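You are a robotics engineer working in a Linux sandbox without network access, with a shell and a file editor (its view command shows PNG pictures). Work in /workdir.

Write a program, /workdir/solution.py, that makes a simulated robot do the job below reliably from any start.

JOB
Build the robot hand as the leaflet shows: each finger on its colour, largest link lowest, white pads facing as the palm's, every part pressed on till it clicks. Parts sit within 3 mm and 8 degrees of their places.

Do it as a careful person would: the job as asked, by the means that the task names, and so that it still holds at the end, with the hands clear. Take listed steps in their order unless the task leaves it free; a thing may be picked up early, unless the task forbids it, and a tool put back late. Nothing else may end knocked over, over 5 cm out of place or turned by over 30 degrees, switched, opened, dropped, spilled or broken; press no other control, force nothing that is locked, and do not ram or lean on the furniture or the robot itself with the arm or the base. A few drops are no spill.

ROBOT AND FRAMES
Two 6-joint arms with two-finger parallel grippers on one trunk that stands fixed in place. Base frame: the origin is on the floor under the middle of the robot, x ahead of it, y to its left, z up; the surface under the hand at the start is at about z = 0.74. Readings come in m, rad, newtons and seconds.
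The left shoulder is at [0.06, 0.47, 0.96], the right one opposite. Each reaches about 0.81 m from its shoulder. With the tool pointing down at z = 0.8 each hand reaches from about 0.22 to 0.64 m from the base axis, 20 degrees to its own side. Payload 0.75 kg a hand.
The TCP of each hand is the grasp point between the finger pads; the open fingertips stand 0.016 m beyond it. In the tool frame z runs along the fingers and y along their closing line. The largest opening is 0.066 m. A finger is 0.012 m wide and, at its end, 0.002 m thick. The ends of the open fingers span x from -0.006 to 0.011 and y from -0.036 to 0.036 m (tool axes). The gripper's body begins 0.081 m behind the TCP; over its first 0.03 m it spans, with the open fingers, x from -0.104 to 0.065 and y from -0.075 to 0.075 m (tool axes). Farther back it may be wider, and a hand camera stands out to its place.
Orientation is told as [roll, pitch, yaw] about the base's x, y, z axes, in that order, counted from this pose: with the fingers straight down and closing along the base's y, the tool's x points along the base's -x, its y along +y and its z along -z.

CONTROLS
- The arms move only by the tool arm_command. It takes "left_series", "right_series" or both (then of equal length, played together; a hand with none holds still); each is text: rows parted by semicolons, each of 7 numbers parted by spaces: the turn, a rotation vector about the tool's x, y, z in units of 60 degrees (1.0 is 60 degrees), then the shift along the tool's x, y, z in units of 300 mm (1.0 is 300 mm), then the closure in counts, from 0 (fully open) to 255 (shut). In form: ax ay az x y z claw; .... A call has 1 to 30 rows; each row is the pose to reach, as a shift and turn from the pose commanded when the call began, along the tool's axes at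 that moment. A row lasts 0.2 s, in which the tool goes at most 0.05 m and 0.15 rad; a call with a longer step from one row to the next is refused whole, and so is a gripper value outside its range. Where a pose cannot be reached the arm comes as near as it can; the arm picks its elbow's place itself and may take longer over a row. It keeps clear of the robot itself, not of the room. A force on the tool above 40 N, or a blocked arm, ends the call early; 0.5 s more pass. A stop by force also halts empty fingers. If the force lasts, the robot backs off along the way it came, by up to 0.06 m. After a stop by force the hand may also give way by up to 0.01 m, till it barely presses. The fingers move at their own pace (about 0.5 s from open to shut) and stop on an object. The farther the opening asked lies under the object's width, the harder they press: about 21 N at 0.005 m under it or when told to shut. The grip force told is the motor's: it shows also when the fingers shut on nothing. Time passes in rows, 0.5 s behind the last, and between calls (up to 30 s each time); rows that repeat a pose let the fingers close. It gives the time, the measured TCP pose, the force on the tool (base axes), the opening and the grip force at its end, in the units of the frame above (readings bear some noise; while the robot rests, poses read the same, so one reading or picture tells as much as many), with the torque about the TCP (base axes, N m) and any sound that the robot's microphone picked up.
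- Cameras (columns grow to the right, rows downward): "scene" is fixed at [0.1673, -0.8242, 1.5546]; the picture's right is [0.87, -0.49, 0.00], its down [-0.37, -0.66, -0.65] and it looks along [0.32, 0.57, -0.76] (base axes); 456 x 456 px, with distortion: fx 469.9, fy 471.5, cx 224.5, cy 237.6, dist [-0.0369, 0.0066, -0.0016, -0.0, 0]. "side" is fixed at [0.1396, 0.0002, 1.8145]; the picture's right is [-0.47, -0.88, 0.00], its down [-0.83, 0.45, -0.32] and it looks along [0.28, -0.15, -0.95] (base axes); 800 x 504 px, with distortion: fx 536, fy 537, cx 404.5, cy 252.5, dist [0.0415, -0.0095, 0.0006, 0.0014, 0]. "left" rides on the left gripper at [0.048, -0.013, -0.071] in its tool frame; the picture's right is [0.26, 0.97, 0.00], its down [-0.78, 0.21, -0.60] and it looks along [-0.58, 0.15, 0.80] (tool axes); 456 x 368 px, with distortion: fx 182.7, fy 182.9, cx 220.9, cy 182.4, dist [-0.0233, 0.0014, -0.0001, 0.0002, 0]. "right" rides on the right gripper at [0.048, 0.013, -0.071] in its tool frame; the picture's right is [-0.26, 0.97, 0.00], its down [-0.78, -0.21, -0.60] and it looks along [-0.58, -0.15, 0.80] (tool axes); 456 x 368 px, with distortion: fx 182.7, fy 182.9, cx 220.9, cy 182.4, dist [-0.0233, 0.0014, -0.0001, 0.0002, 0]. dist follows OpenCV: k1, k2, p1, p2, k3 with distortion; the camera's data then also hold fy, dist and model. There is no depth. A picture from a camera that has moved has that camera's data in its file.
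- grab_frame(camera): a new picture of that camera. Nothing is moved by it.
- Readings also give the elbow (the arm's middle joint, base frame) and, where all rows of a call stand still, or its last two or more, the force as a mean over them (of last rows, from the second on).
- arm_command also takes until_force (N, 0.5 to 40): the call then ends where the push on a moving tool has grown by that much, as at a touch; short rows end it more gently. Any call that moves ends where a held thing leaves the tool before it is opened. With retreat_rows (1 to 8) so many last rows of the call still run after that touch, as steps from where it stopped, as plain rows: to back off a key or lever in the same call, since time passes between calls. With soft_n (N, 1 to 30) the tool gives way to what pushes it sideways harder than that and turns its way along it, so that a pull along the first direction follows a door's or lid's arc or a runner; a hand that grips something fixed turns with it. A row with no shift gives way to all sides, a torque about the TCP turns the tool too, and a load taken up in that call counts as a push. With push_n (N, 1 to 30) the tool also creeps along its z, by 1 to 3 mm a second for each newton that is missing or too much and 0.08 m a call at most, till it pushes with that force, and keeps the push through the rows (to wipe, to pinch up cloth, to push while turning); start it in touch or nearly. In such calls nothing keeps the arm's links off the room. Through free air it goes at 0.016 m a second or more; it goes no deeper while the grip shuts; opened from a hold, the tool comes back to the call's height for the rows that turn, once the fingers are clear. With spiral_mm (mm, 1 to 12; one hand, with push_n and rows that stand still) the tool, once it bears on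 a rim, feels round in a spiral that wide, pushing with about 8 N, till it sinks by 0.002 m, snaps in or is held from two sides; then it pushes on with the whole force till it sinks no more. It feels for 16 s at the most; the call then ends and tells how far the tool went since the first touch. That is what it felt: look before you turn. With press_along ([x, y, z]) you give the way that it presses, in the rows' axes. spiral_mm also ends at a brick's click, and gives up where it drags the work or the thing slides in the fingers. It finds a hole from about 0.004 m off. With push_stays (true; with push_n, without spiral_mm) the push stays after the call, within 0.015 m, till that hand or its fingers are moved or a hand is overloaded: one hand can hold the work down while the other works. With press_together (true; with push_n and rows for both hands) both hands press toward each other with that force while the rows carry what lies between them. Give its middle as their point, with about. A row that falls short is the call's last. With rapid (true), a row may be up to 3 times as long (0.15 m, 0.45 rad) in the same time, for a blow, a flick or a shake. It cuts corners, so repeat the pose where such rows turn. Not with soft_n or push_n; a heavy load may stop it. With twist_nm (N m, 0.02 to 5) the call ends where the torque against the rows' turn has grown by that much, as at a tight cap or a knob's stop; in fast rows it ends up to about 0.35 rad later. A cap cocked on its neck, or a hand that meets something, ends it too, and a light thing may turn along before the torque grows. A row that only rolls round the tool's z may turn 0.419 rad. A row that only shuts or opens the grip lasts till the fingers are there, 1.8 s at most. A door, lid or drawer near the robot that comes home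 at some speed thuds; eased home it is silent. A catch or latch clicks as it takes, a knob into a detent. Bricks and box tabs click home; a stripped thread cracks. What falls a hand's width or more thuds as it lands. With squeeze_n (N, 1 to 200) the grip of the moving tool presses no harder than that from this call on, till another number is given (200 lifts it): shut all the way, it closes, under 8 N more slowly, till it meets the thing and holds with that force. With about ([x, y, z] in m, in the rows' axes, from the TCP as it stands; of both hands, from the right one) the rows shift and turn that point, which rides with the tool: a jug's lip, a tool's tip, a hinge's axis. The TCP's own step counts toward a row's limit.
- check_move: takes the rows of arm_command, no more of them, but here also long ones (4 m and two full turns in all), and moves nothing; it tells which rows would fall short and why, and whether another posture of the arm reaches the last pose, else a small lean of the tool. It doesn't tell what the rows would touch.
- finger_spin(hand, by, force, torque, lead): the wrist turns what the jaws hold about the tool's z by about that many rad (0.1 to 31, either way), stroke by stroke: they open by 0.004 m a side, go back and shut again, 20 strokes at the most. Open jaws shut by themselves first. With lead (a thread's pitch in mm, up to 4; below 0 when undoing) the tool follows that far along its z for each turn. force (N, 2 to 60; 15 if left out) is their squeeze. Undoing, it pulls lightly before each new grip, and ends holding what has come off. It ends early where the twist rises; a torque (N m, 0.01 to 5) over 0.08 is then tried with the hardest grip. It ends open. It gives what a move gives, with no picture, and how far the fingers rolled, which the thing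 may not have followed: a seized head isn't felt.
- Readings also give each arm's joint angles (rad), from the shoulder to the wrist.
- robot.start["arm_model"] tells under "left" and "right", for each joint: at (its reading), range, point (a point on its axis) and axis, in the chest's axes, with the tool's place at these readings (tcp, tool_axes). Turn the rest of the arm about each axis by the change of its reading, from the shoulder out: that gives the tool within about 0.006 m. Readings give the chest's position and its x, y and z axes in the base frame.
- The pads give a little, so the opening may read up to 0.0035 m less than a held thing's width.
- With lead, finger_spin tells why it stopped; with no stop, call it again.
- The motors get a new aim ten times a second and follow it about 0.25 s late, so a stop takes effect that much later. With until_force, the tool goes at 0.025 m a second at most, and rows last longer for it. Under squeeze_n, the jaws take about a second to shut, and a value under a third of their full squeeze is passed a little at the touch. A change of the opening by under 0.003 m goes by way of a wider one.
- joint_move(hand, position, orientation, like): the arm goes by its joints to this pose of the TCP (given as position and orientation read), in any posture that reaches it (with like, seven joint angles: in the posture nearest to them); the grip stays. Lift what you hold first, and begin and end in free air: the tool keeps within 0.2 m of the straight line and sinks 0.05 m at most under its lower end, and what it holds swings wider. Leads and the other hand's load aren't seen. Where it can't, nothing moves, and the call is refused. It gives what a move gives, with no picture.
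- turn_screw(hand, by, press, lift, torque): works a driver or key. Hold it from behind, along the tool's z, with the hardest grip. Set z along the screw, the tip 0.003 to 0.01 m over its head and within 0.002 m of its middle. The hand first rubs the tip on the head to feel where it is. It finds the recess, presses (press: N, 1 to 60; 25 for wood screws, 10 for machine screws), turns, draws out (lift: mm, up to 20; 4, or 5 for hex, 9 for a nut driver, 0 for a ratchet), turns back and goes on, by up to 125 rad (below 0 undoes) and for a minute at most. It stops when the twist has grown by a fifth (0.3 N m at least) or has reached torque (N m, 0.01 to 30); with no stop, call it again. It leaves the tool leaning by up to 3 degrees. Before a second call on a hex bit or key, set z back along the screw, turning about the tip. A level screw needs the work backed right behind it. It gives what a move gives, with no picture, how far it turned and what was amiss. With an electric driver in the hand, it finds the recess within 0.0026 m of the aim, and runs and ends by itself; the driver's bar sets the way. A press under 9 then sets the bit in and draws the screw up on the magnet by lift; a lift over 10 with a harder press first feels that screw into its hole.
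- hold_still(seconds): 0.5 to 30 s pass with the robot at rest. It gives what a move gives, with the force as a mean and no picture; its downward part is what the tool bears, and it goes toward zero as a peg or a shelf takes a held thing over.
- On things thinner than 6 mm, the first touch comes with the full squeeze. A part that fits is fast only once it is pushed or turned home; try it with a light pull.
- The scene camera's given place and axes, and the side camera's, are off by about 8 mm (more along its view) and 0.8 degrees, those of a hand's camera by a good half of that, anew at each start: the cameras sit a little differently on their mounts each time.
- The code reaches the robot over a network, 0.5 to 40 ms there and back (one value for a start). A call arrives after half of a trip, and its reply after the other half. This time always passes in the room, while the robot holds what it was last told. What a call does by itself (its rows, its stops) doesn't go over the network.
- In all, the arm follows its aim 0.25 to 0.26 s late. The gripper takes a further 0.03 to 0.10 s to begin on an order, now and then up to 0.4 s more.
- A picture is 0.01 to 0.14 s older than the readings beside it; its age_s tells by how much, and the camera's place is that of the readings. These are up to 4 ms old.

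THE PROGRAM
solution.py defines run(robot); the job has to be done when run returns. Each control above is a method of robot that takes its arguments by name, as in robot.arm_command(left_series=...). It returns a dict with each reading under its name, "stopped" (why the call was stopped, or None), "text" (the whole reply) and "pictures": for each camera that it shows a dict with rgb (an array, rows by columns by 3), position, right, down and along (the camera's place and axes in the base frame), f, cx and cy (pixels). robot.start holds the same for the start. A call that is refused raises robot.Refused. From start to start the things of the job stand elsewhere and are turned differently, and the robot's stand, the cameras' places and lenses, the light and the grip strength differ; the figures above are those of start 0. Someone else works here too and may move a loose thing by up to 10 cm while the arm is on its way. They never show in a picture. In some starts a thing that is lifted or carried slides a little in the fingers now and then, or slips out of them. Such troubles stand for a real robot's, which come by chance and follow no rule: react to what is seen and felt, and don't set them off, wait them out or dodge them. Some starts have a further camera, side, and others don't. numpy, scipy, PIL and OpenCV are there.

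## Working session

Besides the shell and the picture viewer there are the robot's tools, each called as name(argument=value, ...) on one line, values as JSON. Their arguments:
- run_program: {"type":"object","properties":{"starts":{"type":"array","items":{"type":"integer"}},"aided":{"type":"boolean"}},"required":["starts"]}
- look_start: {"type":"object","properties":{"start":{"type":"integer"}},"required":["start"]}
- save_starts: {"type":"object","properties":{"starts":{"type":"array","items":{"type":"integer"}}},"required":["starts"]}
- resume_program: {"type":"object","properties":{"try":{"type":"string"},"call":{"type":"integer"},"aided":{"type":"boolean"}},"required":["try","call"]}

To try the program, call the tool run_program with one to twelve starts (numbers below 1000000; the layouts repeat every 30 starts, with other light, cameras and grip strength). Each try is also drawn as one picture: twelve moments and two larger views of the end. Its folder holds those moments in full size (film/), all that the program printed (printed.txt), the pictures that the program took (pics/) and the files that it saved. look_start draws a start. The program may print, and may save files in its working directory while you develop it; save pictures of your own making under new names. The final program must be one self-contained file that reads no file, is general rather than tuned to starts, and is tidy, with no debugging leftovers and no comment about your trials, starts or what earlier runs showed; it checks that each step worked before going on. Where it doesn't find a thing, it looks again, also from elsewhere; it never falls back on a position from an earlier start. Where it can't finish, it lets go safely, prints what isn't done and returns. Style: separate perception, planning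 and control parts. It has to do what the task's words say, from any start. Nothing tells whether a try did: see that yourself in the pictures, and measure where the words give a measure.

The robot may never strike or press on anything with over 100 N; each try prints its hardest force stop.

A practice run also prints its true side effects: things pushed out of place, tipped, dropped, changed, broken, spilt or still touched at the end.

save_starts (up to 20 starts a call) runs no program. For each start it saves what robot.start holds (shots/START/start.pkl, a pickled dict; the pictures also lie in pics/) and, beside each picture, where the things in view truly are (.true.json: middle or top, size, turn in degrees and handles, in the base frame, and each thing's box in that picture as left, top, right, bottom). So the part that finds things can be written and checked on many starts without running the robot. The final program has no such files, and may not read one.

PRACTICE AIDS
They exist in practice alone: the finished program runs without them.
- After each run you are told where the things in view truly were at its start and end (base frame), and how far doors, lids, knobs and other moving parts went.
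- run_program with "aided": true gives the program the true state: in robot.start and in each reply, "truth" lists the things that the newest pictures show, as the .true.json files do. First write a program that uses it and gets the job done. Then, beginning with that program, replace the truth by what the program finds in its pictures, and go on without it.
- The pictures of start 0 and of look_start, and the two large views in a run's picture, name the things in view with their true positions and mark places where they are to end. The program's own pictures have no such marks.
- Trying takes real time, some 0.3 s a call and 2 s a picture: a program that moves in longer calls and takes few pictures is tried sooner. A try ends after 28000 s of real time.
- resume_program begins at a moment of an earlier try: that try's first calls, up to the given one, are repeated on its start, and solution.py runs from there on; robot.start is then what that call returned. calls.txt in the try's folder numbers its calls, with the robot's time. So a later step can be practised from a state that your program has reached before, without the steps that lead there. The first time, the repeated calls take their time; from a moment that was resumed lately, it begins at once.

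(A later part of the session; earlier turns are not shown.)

```bash
cd /workdir && cp solution.py probe555.py && cp backup/final_d.py solution.py && cat runs/044_start555/printed.txt
```

```text
['time_s: 758.4']
[434.7  97.6 953.3] [[0.96, -0.06, 0.28], [-0.07, -1.0, 0.04], [0.28, -0.06, -0.96]]
start False [0. 0. 0.] F [ 1.   0.8 22.7] gap 22.9 [([428, 92, 863], 0), ([428, 92, 904], 0), ([424, 91, 935], 1), ([429, 91, 959], 14)]
hold False [-0.5  0.  -0.8] F [ 1.1  1.  23.2] gap 23.0 [([428, 92, 863], 0), ([428, 92, 904], 0), ([424, 91, 935], 1), ([428, 91, 959], 12)]
relax False [-0.1 -0.3 -1.1] F [-4.7  3.6 -5.7] gap 22.9 [([428, 92, 864], 0), ([428, 92, 905], 1), ([425, 92, 935], 1), ([429, 92, 959], 11)]
0 False [-0.1  0.  -1.1] F [ 0.9 -1.6  8.6] gap 22.9 [([428, 92, 864], 0), ([428, 92, 905], 1), ([425, 92, 935], 1), ([428, 92, 959], 11)]
-4 False [-1.1 -0.7 -1.2] F [ 0.   2.1 -7. ] gap 22.9 [([427, 92, 864], 0), ([428, 92, 905], 1), ([424, 91, 935], 1), ([428, 91, 959], 10)]
-6 False [ 1.1 -0.3 -0.7] F [ 1.8 -2.8 -4.2] gap 22.9 [([428, 92, 864], 1), ([428, 92, 905], 1), ([426, 92, 935], 2), ([430, 92, 959], 10)]
-6 False [ 1.2 -0.  -0.3] F [ -1.1   1.9 -10.6] gap 22.9 [([428, 92, 864], 1), ([428, 92, 905], 1), ([426, 92, 936], 3), ([430, 92, 960], 10)]
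-8 False [ 1.3 -0.  -0.2] F [-0.3 -1.3 -4.7] gap 22.9 [([428, 92, 864], 1), ([428, 92, 905], 1), ([426, 92, 936], 3), ([430, 92, 960], 10)]
-8 False [ 0.5 -1.6  3.1] F [ -2.    4.6 -10.7] gap 22.9 [([427, 92, 864], 1), ([428, 91, 905], 1), ([425, 90, 939], 3), ([429, 90, 963], 10)]
-10 False [3.9 1.  3.6] F [ 1.5 -2.7 -4.5] gap 22.9 [([428, 92, 864], 2), ([430, 93, 906], 3), ([429, 93, 939], 5), ([433, 93, 963], 10)]
-12 False [ 6.7 -0.2  8.5] F [-0.5 -0.9 -3.6] gap 22.9 [([429, 92, 864], 2), ([431, 92, 906], 4), ([431, 92, 944], 7), ([435, 92, 969], 9)]
-14 False [ 9.4 -6.8 33.7] F [ 1.5 -1.5 -2.4] gap 22.9 [([428, 92, 864], 2), ([431, 92, 906], 4), ([434, 85, 969], 4), ([437, 86, 994], 7)]
```

```bash
cd /workdir && md5sum solution.py backup/final_d.py && wc -l src/* && cat src/40_planning.py
```

```text
ad16dc0649185161313ecfc9fe0e2367  solution.py
ad16dc0649185161313ecfc9fe0e2367  backup/final_d.py
   154 src/10_geometry.py
   202 src/20_models.py
   580 src/30_perception.py
   127 src/35_bench.py
   438 src/40_planning.py
   220 src/50_control.py
   562 src/60_job.py
    67 src/90_debug.py
  2350 total
# ======================================================================================================================
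# Planning
# ======================================================================================================================

# ---- The arms' kinematics: waist, shoulder, elbow, forearm roll, wrist, hand roll ------------------------------------

SIDES = ("left", "right")
SHOULDERS = {"left": np.array([0.06, 0.47, 0.96]), "right": np.array([0.06, -0.47, 0.96])}
UPPER_ARM, FOREARM, HAND, CRANK = np.hypot(0.3, 0.06), 0.3, 0.2, np.arctan2(0.06, 0.3)
LOWEST = np.array([-2.0, -1.3, 0.55, -2.85, 0.3, -2.85])
HIGHEST = np.array([2.0, 1.2, 2.9, 2.85, 2.08, 2.85])
DOWN = np.diag([-1.0, 1.0, -1.0])


def arm_frames(side, joints):
    """Elbow, wrist, tool pose, and the six joints' axes."""
    waist = turned(Z * joints[0])
    forearm = waist @ turned(Y * (joints[1] + joints[2]))
    rolled = forearm @ turned(Z * joints[3])
    hand = rolled @ turned(Y * joints[4]) @ turned(Z * joints[5])
    elbow = SHOULDERS[side] + UPPER_ARM * (waist @ turned(Y * (joints[1] + CRANK)))[:, 2]
    wrist = elbow + FOREARM * forearm[:, 2]
    axes = np.array([Z, waist[:, 1], waist[:, 1], forearm[:, 2], rolled[:, 1], hand[:, 2]])
    return elbow, wrist, frame(wrist + HAND * hand[:, 2], hand), axes


def forward(side, joints):
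    return arm_frames(side, joints)[2]


def backward(side, poses, longest=0.599):
    """Joint angles for one or many tool poses. What is out of reach comes out with the elbow under its limit."""
    wrist = poses[..., :3, 3] - HAND * poses[..., :3, 2] - SHOULDERS[side]
    reach = np.clip(length(wrist), 0.05, longest)
    waist, slope = np.arctan2(wrist[..., 1], wrist[..., 0]), np.arccos(wrist[..., 2] / length(wrist))
    upper = slope - np.arccos((UPPER_ARM ** 2 + reach ** 2 - FOREARM ** 2) / (2 * UPPER_ARM * reach))
    lower = slope + np.arccos((FOREARM ** 2 + reach ** 2 - UPPER_ARM ** 2) / (2 * FOREARM * reach))
    along = np.stack([np.cos(waist) * np.sin(lower), np.sin(waist) * np.sin(lower), np.cos(lower)], -1)
    across = np.stack([-np.sin(waist), np.cos(waist), 0 * waist], -1)
    hand = np.stack([np.cross(across, along), across, along], -2) @ poses[..., :3, :3]
    return np.stack([waist, upper - CRANK, lower - upper + CRANK, np.arctan2(hand[..., 1, 2], hand[..., 0, 2]),
                     np.arccos(np.clip(hand[..., 2, 2], -1, 1)), np.arctan2(hand[..., 2, 1], -hand[..., 2, 0])], -1)


def in_reach(point):
    return min(length(point - shoulder) for shoulder in SHOULDERS.values()) < UPPER_ARM + FOREARM + HAND


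def strain(joints):
    """What postures cost: nothing when easy, some when stretched or twisted, infinity beyond the limits."""
    cost = (2 * np.maximum(1 - joints[..., 2], 0) + 2 * np.maximum(0.6 - joints[..., 4], 0)
            + 0.15 * joints[..., 3] ** 2 + 0.03 * joints[..., 5] ** 2)
    return np.where(((joints > LOWEST) & (joints < HIGHEST)).all(-1), cost, np.inf)


@dataclass
class Sighting:
    """The palm's pose in a hand camera's frame at these joint readings. It is surest at the point (palm frame)."""
    side: str
    reading: np.ndarray
    palm: np.ndarray
    point: np.ndarray


def calibrate(sightings, mounts):
    """The zero errors of the arms' joints, the cameras' poses in the tool frames and the palm's pose.

    mounts are the cameras' poses as the jaws told them, which leaves open how they are turned about the jaws' tips.
    """
    spreads = np.tile([0.03, 0.025, 0.025, 0.06, 0.05, 0.07] + [0.001] * 3 + [0.012] * 3, 2)

    def unpack(x):
        arms = dict(zip(SIDES, x[:24].reshape(2, 12)))
        eyes = {side: frame(its[6:9]) @ turned_about(PINCH, its[9:]) @ mounts[side] for side, its in arms.items()}
        return {side: its[:6] for side, its in arms.items()}, eyes, frame(x[24:27], turned(Z * x[27]))

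    def misses(x):
        errors, eyes, palm = unpack(x)
        tools = np.array([forward(its.side, its.reading + errors[its.side]) for its in sightings])
        palms = tools @ [eyes[its.side] @ its.palm for its in sightings]
        return np.concatenate([x[:24] / spreads, [(x[26] - TABLE) / 0.001],
                               ((palms - palm) @ points)[:, :3].ravel() / 0.002,
                               turn_of(palms[:, :3, :3] @ palm[:3, :3].T).ravel() / 0.012,
                               (tools - as_read)[:, :3, 3].ravel() / (0.004 * len(sightings) ** 0.5)])

    points = np.array([[*its.point, 1] for its in sightings])[..., None]
    as_read = np.array([forward(its.side, its.reading) for its in sightings])
    guess = as_read[0] @ mounts[sightings[0].side] @ sightings[0].palm
    start = np.concatenate([np.zeros(24), guess[:2, 3], [TABLE, heading(guess[:3, 0])]])
    return unpack(least_squares(misses, start, loss="soft_l1", f_scale=1.5, x_scale="jac", ftol=1e-4).x)


# ---- Room to move ----------------------------------------------------------------------------------------------------

OPEN_GAP, ARM_RADIUS, ROOMY = 0.066, 0.045, 0.04


class Obstacles:
    """What the arms keep clear of: the given bodies, the robot's own trunk and the table."""

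    def __init__(self, bodies):
        self.tree = KDTree(np.vstack([np.empty((0, 3))] + [apply(pose, shape.cloud) for shape, pose in bodies]))

    def clearance(self, shape, pose):
        """How far a body is from the bodies and the trunk, up to ROOMY."""
        centre, trunk = apply(pose, shape.centre), trunk_shape()
        local = apply(inverse(pose), self.tree.data[self.tree.query_ball_point(centre, shape.radius + ROOMY)])
        local = local[((local > shape.corners.min(0) - ROOMY) & (local < shape.corners.max(0) + ROOMY)).all(1)]
        clearance, front = shape.clearance(local).min(initial=ROOMY), trunk.corners[:, 0].max() + ROOMY
        if apply(pose, shape.corners)[:, 0].min() < front:
            points = apply(pose, shape.cloud)
            clearance = trunk.clearance(points[points[:, 0] < front]).min(initial=clearance)
        return clearance

    def room(self, side, joints, gap):
        """How far the gripper and the forearm are from everything, up to ROOMY."""
        elbow, wrist, tool, _ = arm_frames(side, joints)
        gripper = gripper_shape(round(gap * 1000))
        forearm = self.tree.query(np.linspace(elbow, wrist, 9), distance_upper_bound=ARM_RADIUS + ROOMY)[0]
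        return min(self.clearance(gripper, tool), forearm.min() - ARM_RADIUS,
                   apply(tool, gripper.corners)[:, 2].min() - TABLE)


def straight(side, start, goal):
    """The postures that take the tool from one pose to another on a straight line."""
    shift, turn = goal[:3, 3] - start[:3, 3], turn_of(goal[:3, :3] @ start[:3, :3].T)
    shares = np.linspace(0, 1, int(max(length(shift) / 0.008, length(turn) / 0.05)) + 2)[1:]
    return backward(side, np.array([frame(start[:3, 3] + s * shift, turned(s * turn) @ start[:3, :3]) for s in shares]))


def densified(path, step):
    """The same path, with no joint turning by more than the step from one posture to the next."""
    legs = [np.linspace(a, b, int(np.abs(b - a).max() / step) + 2)[1:] for a, b in zip(path, path[1:])]
    return np.vstack([path[0]] + legs)


def rise(side, joints, height):
    """Postures that take the tool straight up to a height; where the wrist can't keep it level, the wrist stays."""
    tool, path = forward(side, joints), [joints]
    for posture in straight(side, tool, raised(tool, max(height - tool[2, 3], 0))):
        if posture[4] < LOWEST[4] or np.abs(posture - path[-1])[3:].max() > 0.15:
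            posture[3:] = path[-1][3:]
        path.append(np.clip(posture, np.minimum(LOWEST, joints), np.maximum(HIGHEST, joints)))


def route(side, start, goal, gap, obstacles, held=None):
    """Postures that lead from one posture to another, over everything between. held: a body in the tool frame."""
    ends = forward(side, start), forward(side, goal)

    def spare(joints):
        tool = forward(side, joints)
        load = ROOMY if held is None else obstacles.clearance(held[0], tool @ held[1])
        return min(obstacles.room(side, joints, gap), load)

    at_ends = spare(start), spare(goal)
    best, best_lack = None, np.inf
    for height in min(end[2, 3] for end in ends) + np.arange(0, 0.34, 0.04):
        path = densified(np.vstack([rise(side, start, height), rise(side, goal, height)[::-1]]), 0.04)
        lack = 0.0
        for joints in path[::2]:
            place = forward(side, joints)[:3, 3]
            wanted = min([0.03] + [at_end - 0.003 + 0.3 * length((place - end[:3, 3])[:2])
                                   for at_end, end in zip(at_ends, ends)])
            lack = max(lack, wanted - spare(joints))
            if lack >= best_lack:
                break
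        if lack < best_lack:
            best, best_lack = path, lack
        if lack <= 0:
            break
    return best


# ---- Places to look from ---------------------------------------------------------------------------------------------

def viewpoints(side, target, distances):
    """All easy postures in which the hand's camera has the target in free sight, with the camera's places."""
    sight = turned(-Y * 12 * DEGREE)[:, 2]
    outward = turned(Z * heading(target - SHOULDERS[side]))
    poses = []
    for lean, sway, spin in itertools.product(range(-30, 61, 15), (-30, 0, 30), range(-135, 136, 45)):
        rotation = (outward @ turned(-Y * lean * DEGREE) @ turned(X * sway * DEGREE) @ turned(Z * spin * DEGREE)
                    @ DOWN @ turned(Y * 12 * DEGREE))
        poses += [frame(target - rotation @ (sight * distance + nominal_eye(side)[:3, 3]), rotation)
                  for distance in distances]
    poses = np.array(poses)
    postures = backward(side, poses)
    easy = strain(postures) < 1.2
    return postures[easy], (poses @ nominal_eye(side))[easy, :3, 3]


def spread_out(postures, count):
    """So many of the postures, as unlike each other as they can be, in the order of their hand roll."""
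    scaled = postures * (2, 2, 1.5, 1.5, 1.5, 0.6)
    chosen = list(strain(postures).argsort()[:1])
    while len(chosen) < min(count, len(postures)):
        chosen.append(length(scaled[:, None] - scaled[chosen]).min(1).argmax())
    return sorted(postures[chosen], key=lambda joints: joints[5])


# ---- Grasps and the ways of a part to its seat -----------------------------------------------------------------------

JAW_SPARE, HOVER, PEEP = 0.006, 0.075, 0.036
RELAY_COST, ASKEW_COST, LAST_RESORT = 3.0, 2.0, 10.0


@dataclass(eq=False)
class Grasp:
    """A way to hold a part: the arm, the tool's pose in the part's frame, and the part's width between the jaws."""
    side: str
    way: tuple              # what it was planned as
    tool: np.ndarray
    width: float
    span: float             # what it takes up between the jaws, if they meet it askew
    cost: float
    square: bool            # whether it is fit for pressing the part on

    @property
    def gap(self):
        return min(self.span + 2 * JAW_SPARE, OPEN_GAP)


@dataclass
class Step:
    """Take the part, as if it had the pose source, and bring it to the pose target: its seat, or a spot between."""
    grasp: Grasp
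    source: np.ndarray
    target: np.ndarray
    final: bool
    cost: float


def grasp_on(kind, side, quarters, height, tilt, sway=0, twist=0):
    """The grasp on a pair of a part's faces, at this share of its height. The three angles are in degrees."""
    corners = part_shape(kind, RED).corners
    facing = turned(Z * quarters * np.pi / 2)
    extent = corners @ facing[:, 1]
    pinch = facing[:, 1] * (extent.max() + extent.min()) / 2 + Z * height * kind.height / 1000
    rotation = facing @ turned(Z * twist * DEGREE) @ turned(X * sway * DEGREE) @ turned(Y * tilt * DEGREE) @ DOWN
    square = sway == twist == 0 and abs(tilt) < 55
    cost = ((min(abs(tilt), 60) / 35) ** 2 + (sway / 15) ** 2 + (twist / 20) ** 2 + 0.3 * (height != kind.grips[0])
            + (0 if square else ASKEW_COST))
    return Grasp(side, (kind, side, quarters, tilt, sway, twist), frame(pinch - rotation @ PINCH, rotation),
                 np.ptp(extent), 2 * np.abs((corners - pinch) @ rotation[:, 1]).max(), cost, square)


@functools.cache
def square_grasps(kind):
    ways = itertools.product(SIDES, range(4), kind.grips, (0, 15, -15, 30, -30, 42, -42, 52, -52))
    return [grasp_on(kind, *way) for way in ways]


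@functools.cache
def askew_grasps(kind, overturned):
    """Grasps that will do to fetch a part out of a tight place, or to turn one that lies."""
    sizes = (90, 100, 110, 120, 130, 140) if overturned else (10, 22, 33, 42, 47, 52, 57, 72, 90)
    tilts = [sign * size for size in sizes for sign in (1, -1)]
    ways = itertools.product(SIDES, range(4), [np.mean(kind.grips)], tilts, (0, 12, -12, 20, -20), (0, 14, -14))
    return [grasp_on(kind, *way) for way in ways]


def grasp_in_hand(planned, kind, held):
    """The grasp that has come of a planned one, the part having this pose in the tool frame."""
    tool = inverse(held)
    pinch = apply(tool, PINCH) * 1000
    square = (planned.square and length(pinch[:2]) < 0.25 * kind.width and abs(tool[2, 1]) < 0.1 and tool[2, 2] < -0.5
              and 0.2 < pinch[2] / kind.height < kind.grips[1] + 0.14)
    return dataclasses.replace(planned, tool=tool, square=square)


def has_slid(planned, actual):
    slide = inverse(planned.tool) @ actual.tool
    return length(apply(slide, PINCH) - PINCH) > 0.005 or length(turn_of(slide[:3, :3])) > 7 * DEGREE


def hovering(grip):
    """The tool's pose over a grip, from which the camera has the part in its picture."""
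    return raised(grip, HOVER - 0.035 * max(-grip[2, 0], 0))


def alike(kind, pose):
    """The poses that are as good as this one."""
    turns = (0, 30, 60) if kind is FINGERTIP else (0,)
    return np.array([pose @ frame(rotation=turned(Z * turn * DEGREE)) for turn in turns])


class Stances:
    """What it costs to hold a part at each of some poses with each grasp. Clearance is checked only when it matters.

    Without obstacles, all are free.
    """

    def __init__(self, grasps, poses, obstacles=None, lift=HOVER):
        self.grasps, self.poses, self.obstacles, self.lift = grasps, poses, obstacles, lift
        self.costs = np.zeros((len(grasps), len(poses)))
        self.checked = np.full(self.costs.shape, obstacles is None)
        for side in {grasp.side for grasp in grasps if obstacles}:
            its = [i for i, grasp in enumerate(grasps) if grasp.side == side]
            tools = poses @ np.array([grasps[i].tool for i in its])[:, None]
            self.costs[its] = np.maximum(strain(backward(side, tools)), strain(backward(side, raised(tools, lift))))

    def charged(self, surcharge=lambda grasp: 0):
        """Adds what the grasps themselves cost."""
        self.costs += np.array([grasp.cost + surcharge(grasp) for grasp in self.grasps])[:, None]
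        return self

    def holds(self, grasp, pose):
        """Whether the cost of this grasp at this pose (both by number) is final already; it is afterwards."""
        if self.checked[grasp, pose]:
            return True
        self.checked[grasp, pose] = True
        side, tool, gap = self.grasps[grasp].side, self.poses[pose] @ self.grasps[grasp].tool, self.grasps[grasp].gap
        room = ROOMY
        for height in (0, 0.02, 0.045, self.lift):
            room = min(room, self.obstacles.room(side, backward(side, raised(tool, height)), gap))
            if room < -0.001:
                self.costs[grasp, pose] = np.inf
                return False
        self.costs[grasp, pose] += 2.5 * max(1 - room / 0.011, 0) ** 2 + LAST_RESORT * (room < 0.002)
        return False

    def cheapest(self, count):
        """So many of the cheapest grasps that have room, with their costs."""
        while True:
            best = [(grasp, self.costs[grasp].argmin()) for grasp in np.argsort(self.costs.min(1))[:count]]
            best = [which for which in best if np.isfinite(self.costs[which])]
            if all([self.holds(*which) for which in best]):
                return [(self.grasps[grasp], self.costs[grasp, pose]) for grasp, pose in best]


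def best_step(sources, seats, spots=None, again=None):
    """The first step of the cheapest way to a seat, or None.

    With spots the way leads over one of them, where the part is taken up as again tells. Without again, the spot is
    one that is near to the seat.
    """
    while True:
        taking = sources.costs.min(1)[:, None]
        if spots is None:
            totals = taking + seats.costs
        elif again is None:
            totals = taking + spots.costs + 10 * length((spots.poses - seats.poses[0])[:, :2, 3]) + LAST_RESORT
        else:
            onward = again.costs + (seats.costs.min(1) + [grasp.cost for grasp in seats.grasps])[:, None]
            totals = taking + spots.costs + onward.min(0) + RELAY_COST
        if not np.isfinite(totals).any():
            return None
        grasp, target = np.unravel_index(totals.argmin(), totals.shape)
        source = sources.costs[grasp].argmin()
        needs = [(sources, grasp, source), (spots or seats, grasp, target)]
        if again is not None:
            second = onward[:, target].argmin()
            needs += [(seats, second, seats.costs[second].argmin()), (again, second, target)]
        if all(stances.holds(*which) for stances, *which in needs):
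            return Step(sources.grasps[grasp], sources.poses[source], (spots or seats).poses[target], spots is None,
                        totals[grasp, target])


def free_spots(bench, part, rotation):
    """Poses in which the part, turned like this but for its heading, could rest well apart from everything else."""
    places = np.mgrid[0.23:0.56:0.04, -0.36:0.37:0.04, TABLE:TABLE + 1].reshape(3, -1).T
    places = places[bench.on_table(places, 0.045)]
    for shunned in bench.shunned:
        places = places[length((places - shunned)[:, :2]) > 0.06]
    others = Obstacles(bench.bodies()).tree
    gaps = np.min([others.query(places + Z * height)[0] for height in (0.01, 0.04)], axis=0)
    places = places[gaps >= min(0.048, np.sort(gaps)[-10])]
    poses = [resting(part.kind, turned(Z * turn) @ rotation, np.zeros(2)) for turn in np.arange(12) * np.pi / 6]
    return np.array([frame(place * (1, 1, 0)) @ pose for place in places for pose in poses])


def plan(bench, part, seat, surcharge, held=None, later=None):
    """The next step on the part's way to its seat, or None.

    surcharge gives an extra cost for a grasp; held is the grasp that holds the part already. With later, the
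    obstacles at the time when its turn comes, the step only brings it to a spot from which it can be taken then.
    """
    now, built, squares = Obstacles(bench.bodies(but=part)), Obstacles(bench.fixtures), square_grasps(part.kind)
    poses, seats = alike(part.kind, part.pose), Stances(squares, alike(part.kind, seat), built, PEEP)
    seats.costs += [[bench.misses[grasp.side] + bench.misses[grasp.way]] for grasp in squares]

    def relays(sources, rotation, onward):
        places = free_spots(bench, part, rotation)
        spots = Stances(sources.grasps, places, now)
        again = spots if sources.grasps is squares and not later else Stances(squares, places, later or now)
        return best_step(sources, onward, spots, again) or best_step(sources, onward, spots)

    def options():
        """Ever more roundabout steps, each with the cost under which no further one need be sought."""
        sources = Stances([held], poses) if held else Stances(squares, poses, now).charged(surcharge)
        if not later and (not held or held.square):
            yield best_step(sources, Stances([held], seats.poses, built, PEEP) if held else seats), RELAY_COST
        yield relays(sources, UPRIGHT, seats), LAST_RESORT
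        if not held:
            grasps = Stances(askew_grasps(part.kind, part.overturned), poses, now).charged(surcharge).cheapest(24)
            sources = Stances([grasp for grasp, _ in grasps], poses, now).charged(surcharge)
            yield relays(sources, UPRIGHT, seats), np.inf
        if held or not part.upright:
            rotation = DOWN @ held.tool[:3, :3].T if held else ON_MOTOR if part.overturned else part.pose[:3, :3]
            yield relays(sources, rotation, Stances(squares, seats.poses)), np.inf

    best = None
    for step, enough in options():
        best = min(filter(None, (best, step)), key=lambda option: option.cost, default=None)
        if best and best.cost < enough:
            break
    return best


def obstacles_at_turn_of(bench, part):
    """The obstacles as they will be, at the worst, when this part's turn comes."""
    layer = LAYERS.index(part.kind)
    built = [(part_shape(kind, colour), seat_of(bench.palm, colour, kind)) for kind in LAYERS[:layer + 1]
             for colour in bench.open_seats(kind) if (kind, colour) != (part.kind, part.colour)]
    waiting = [other.body for other in bench.loose if other is not part and LAYERS.index(other.kind) > layer]
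    return Obstacles(bench.fixtures + built + waiting)


def taking_cost(part, obstacles, grasps):
    """What the easiest of these ways to take the part costs."""
    cheapest = Stances(grasps, alike(part.kind, part.pose), obstacles).charged().cheapest(1)
    return cheapest[0][1] if cheapest else np.inf


# ---- Feeling for the peg ---------------------------------------------------------------------------------------------

def next_aim(seen, tried):
    """Where the peg is likeliest to be caught, given where it was seen and the places where it was missed."""
    places = seen + np.mgrid[-0.006:0.0061:0.0005, -0.006:0.0061:0.0005, 0:1].reshape(3, -1).T
    odds = 1 / (1 + (length(places - seen) / 0.002) ** 2) ** 2.5

    def caught(offsets):
        return 1 / (1 + (length(offsets[..., :2]) / 0.0019) ** 8)

    for place in tried:
        odds *= 1 - 0.95 * caught(places - place)
    return places[(caught(places[:, None] - places) @ odds).argmax()]
```

```bash
cd /workdir && cat src/50_control.py
```

```text
# ======================================================================================================================
# Control
# ======================================================================================================================

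# The joints are soft. Each sags under the hand's weight (rad per m of lever), and trails its command by its play.
STIFFNESS = np.array([50.0, 250.0, 170.0, 40.0, 120.0, 20.0])      # N m per rad
SAG = np.array([0, 0.042, 0.029, 0.04, 0.02, 0])
PLAY = np.array([0.0025, 0.0025, 0.0036, 0.001, 0.0024, 0.002])
PLAY_BY_LEVER = np.array([0, 0.024, 0.015, 0.06, 0.04, 0])
SENSES = {"left": np.array([-1, 1, 1, -1, 1, -1]), "right": np.ones(6)}     # the left arm counts its angles mirrored
FAST, SLOW, GENTLE = 0.046, 0.02, 0.006     # metres per row
PRESSES, FLATTEN = (7, 11, 15, 19, 23, 27), 14      # newtons
FUNNEL, DETENT = 0.009, 0.0055      # under these heights a part has entered on its peg, and has come to its catch


class Mishap(Exception):
    """A move was cut short, or did not get where it should."""


def torques(side, joints, point, force):
    """What a force on a point of the tool frame does to each joint."""
    elbow, wrist, tool, axes = arm_frames(side, joints)
    levers = apply(tool, point) - np.array([SHOULDERS[side]] * 2 + [elbow] + [wrist] * 3)
    return (axes * np.cross(levers, force)).sum(1)


class Arm:
    """One arm. Its postures and poses are the true ones: the readings with the joints' zero errors put right."""

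    def __init__(self, robot, side):
        self.robot, self.side = robot, side
        self.errors, self.eye = np.zeros(6), nominal_eye(side)
        self.mount, self.mount_share = self.eye, 0.0
        self.bias, self.trend = np.zeros(6), np.zeros(6)
        self.opening, self.clicked = OPEN_GAP, False
        self.part, self.grasp, self.held = None, None, None     # what it holds, how, and that pose in the tool frame
        self.take(robot.start)
        self.command = self.reading

    def read(self, pose):
        return backward(self.side, pose, UPPER_ARM + FOREARM - 1e-5)

    def call(self, control, **arguments):
        try:
            reply = control(**arguments)
        except self.robot.Refused as refusal:
            raise Mishap(refusal) from refusal
        self.take(reply)
        return reply

    def take(self, reply):
        self.gap, self.force = reply[f"{self.side}_finger_gap"], np.array(reply[f"{self.side}_ft_force"])
        rotation = Rotation.from_euler("xyz", reply[f"{self.side}_orientation"]).as_matrix() @ DOWN
        self.reading = self.read(frame(reply[f"{self.side}_position"], rotation))

    @property
    def joints(self):
        return self.reading + self.errors

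    @property
    def tool(self):
        return forward(self.side, self.joints)

    @property
    def jaws(self):
        return jaws_shape(round(self.gap * 1000, 1)), self.tool

    @property
    def bodies(self):
        return [self.jaws] + ([(self.part.shape, self.tool @ self.held)] if self.part else [])

    def picture(self):
        picture = self.robot.grab_frame(camera=self.side)["pictures"][self.side]
        note_picture(self, picture)
        return picture

    def view(self):
        picture = self.picture()
        return View(picture, self.tool @ self.eye)

    def synchronise(self):
        """Gives the arm an absolute command, a little over where it is, for the relative rows to start from."""
        higher = rise(self.side, self.reading, forward(self.side, self.reading)[2, 3] + 0.01)[-1]
        pose = forward(self.side, np.clip(higher, LOWEST - 0.03, HIGHEST + 0.03))
        orientation = Rotation.from_matrix(pose[:3, :3] @ DOWN).as_euler("xyz").tolist()
        self.call(self.robot.joint_move, hand=self.side, position=pose[:3, 3].tolist(), orientation=orientation,
                  like=np.insert(SENSES[self.side] * self.reading, 2, 0).tolist())
        self.command = self.read(pose)

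    def send(self, commands, pace, rest=1):
        """Plays joint commands as rows of even length, at the present opening, and listens for a click."""
        commands = densified(np.vstack([self.command, commands]), 0.05)
        poses = np.array([forward(self.side, command) for command in commands])
        turns = [length(turn_of(b[:3, :3] @ a[:3, :3].T)) for a, b in zip(poses, poses[1:])]
        steps = np.maximum(length(np.diff(poses[:, :3, 3], axis=0)) / pace, np.array(turns) / min(5 * pace, 0.135))
        along = np.concatenate([[0], np.cumsum(steps + 1e-9)])
        marks = np.append(np.linspace(0, along[-1], int(along[-1]) + 2)[1:], [along[-1]] * rest)
        rows = np.column_stack([np.interp(marks, along, joint) for joint in commands.T])
        claw = round(255 * (1 - self.opening / OPEN_GAP))
        for chunk in np.array_split(rows, (len(rows) + 29) // 30):
            shifts = [inverse(forward(self.side, self.command)) @ forward(self.side, row) for row in chunk]
            numbers = [(*turn_of(shift[:3, :3]) / (60 * DEGREE), *shift[:3, 3] / 0.3) for shift in shifts]
            series = ";".join(" ".join(f"{x:.6f}" for x in row) + f" {claw}" for row in numbers)
            reply = self.call(self.robot.arm_command, **{f"{self.side}_series": series})
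            self.command = chunk[-1]
            note_move(self, len(chunk), reply)
            self.clicked |= "snap" in reply["text"] or "click" in reply["text"]
            if reply["stopped"] or "out of reach" in reply["text"]:
                self.command, self.trend = self.reading, np.zeros(6)
                raise Mishap(reply["stopped"] or "a pose is out of the arm's reach")

    def command_for(self, joints):
        """The command under which the joints come to rest in this posture, if they keep their present trend."""
        levers = torques(self.side, joints, -Z * HAND / 2, -Z)
        return joints - self.errors + self.bias - SAG * levers + self.trend * (PLAY + PLAY_BY_LEVER * np.abs(levers))

    def follow(self, path, pace=FAST, free=True):
        """Goes through the postures, taking up each joint's play where it turns round.

        What a move through free air misses its end by is made up for in the next ones.
        """
        commands, last = [], self.joints
        for before, joints in zip([last, *path], path):
            moves = np.abs(joints - last) > 0.001
            self.trend, last = np.where(moves, np.sign(joints - last), self.trend), np.where(moves, joints, last)
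            commands += [self.command_for(before), self.command_for(joints)]
        self.send(commands, pace)
        note_goal(self, path[-1], free)
        if free:
            self.bias = self.bias + 0.8 * np.clip(path[-1] - self.joints, -0.02, 0.02)

    def move(self, pose, pace=SLOW, free=True):
        self.follow(straight(self.side, self.tool, pose), pace, free)

    def lift(self, height):
        self.follow(rise(self.side, self.joints, self.tool[2, 3] + height), SLOW, free=False)

    def miss(self, pose, point=PINCH):
        return apply(self.tool, point) - apply(pose, point)

    def come_down(self, pose, within, point=PINCH):
        """Comes down on the pose from above, again if this point of the tool frame ends farther beside it than that."""
        for _ in range(3):
            self.move(raised(pose, 0.011))
            if self.miss(pose, point)[2] > 0.017 and self.force[2] > 8:
                raise Mishap("the hand is held up by something")
            self.move(pose, GENTLE)
            if length(self.miss(pose, point)[:2]) < within:
                return
        if length(self.miss(pose, point)) > 0.005:
            raise Mishap("the arm does not get to its pose")

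    def draw_up(self, pose):
        """Lifts the tool to the pose, giving way to the side where it catches on something. Whether it caught."""
        for catches in range(3):
            self.move(pose)
            note_state(self, "drawn up", pose, PINCH)
            if self.miss(pose)[2] > -0.015:
                return catches > 0
            aside, self.bias = frame(0.007 * unit(self.force * (1, 1, 0) + 1e-9 * X)), np.zeros(6)
            self.move(aside @ raised(self.tool, -0.01), free=False)
            pose = aside @ pose
        raise Mishap("the hand is caught on something")

    def press(self, force, sink=0.0):
        """Changes the command so that the tool, once it has sunk by so much, pushes straight down with this force."""
        lack = torques(self.side, self.joints, PINCH, self.force - force * Z) / STIFFNESS
        self.send([self.command + lack + self.read(raised(self.tool, -sink)) - self.joints], GENTLE, rest=2)

    def press_on(self, goal):
        """Lowers the held part over its peg and presses ever harder. Whether it clicked; it gives up on the rim."""
        foot, self.clicked = self.held[:3, 3], False
        self.come_down(raised(goal, PEG + 0.005), 0.0012, foot)
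        note_state(self, "above", goal, foot)
        self.move(raised(goal, 0.005), GENTLE, free=False)
        note_state(self, "on peg", goal, foot)
        lowest = self.miss(goal, foot)[2]
        for force in PRESSES:
            self.press(force, np.clip(lowest, 0, 0.003))
            note_state(self, f"press {force} {self.clicked}", goal, foot)
            miss = self.miss(goal, foot)
            if self.clicked:
                self.press(FLATTEN)
                note_state(self, "flatten", goal, foot)
                return True
            if length(miss[:2]) > 0.006 or miss[2] < -0.007:
                break
            if miss[2] < lowest - 0.001:
                lowest = miss[2]
            elif miss[2] > (DETENT if force > 16 else FUNNEL):
                break
        return False

    def press_at(self, pose):
        """With the jaws shut on something that yields: brings the tool to the pose and presses down there."""
        aim = pose
        for _ in range(3):
            self.move(aim, GENTLE, free=False)
            self.press(FLATTEN)
            note_state(self, "pressed", pose, PINCH)
            beside = self.miss(pose) * (1, 1, 0)
            if length(beside) < 0.0008:
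                return
            aim = frame(-0.7 * beside) @ aim

    def lower_to_touch(self):
        """Goes straight down till the tool, or what it holds, bears on something."""
        for _ in range(40):
            if self.force[2] > 8 or min(apply(pose, shape.corners)[:, 2].min() for shape, pose in self.bodies) < TABLE:
                return
            self.move(raised(self.tool, -0.006), GENTLE, free=False)

    def relax(self):
        """Takes off all push."""
        self.trend = np.zeros(6)
        self.send([self.command_for(self.joints)], SLOW)

    def set_jaws(self, opening):
        self.opening = min(opening, OPEN_GAP)
        self.send([self.command], SLOW)
```

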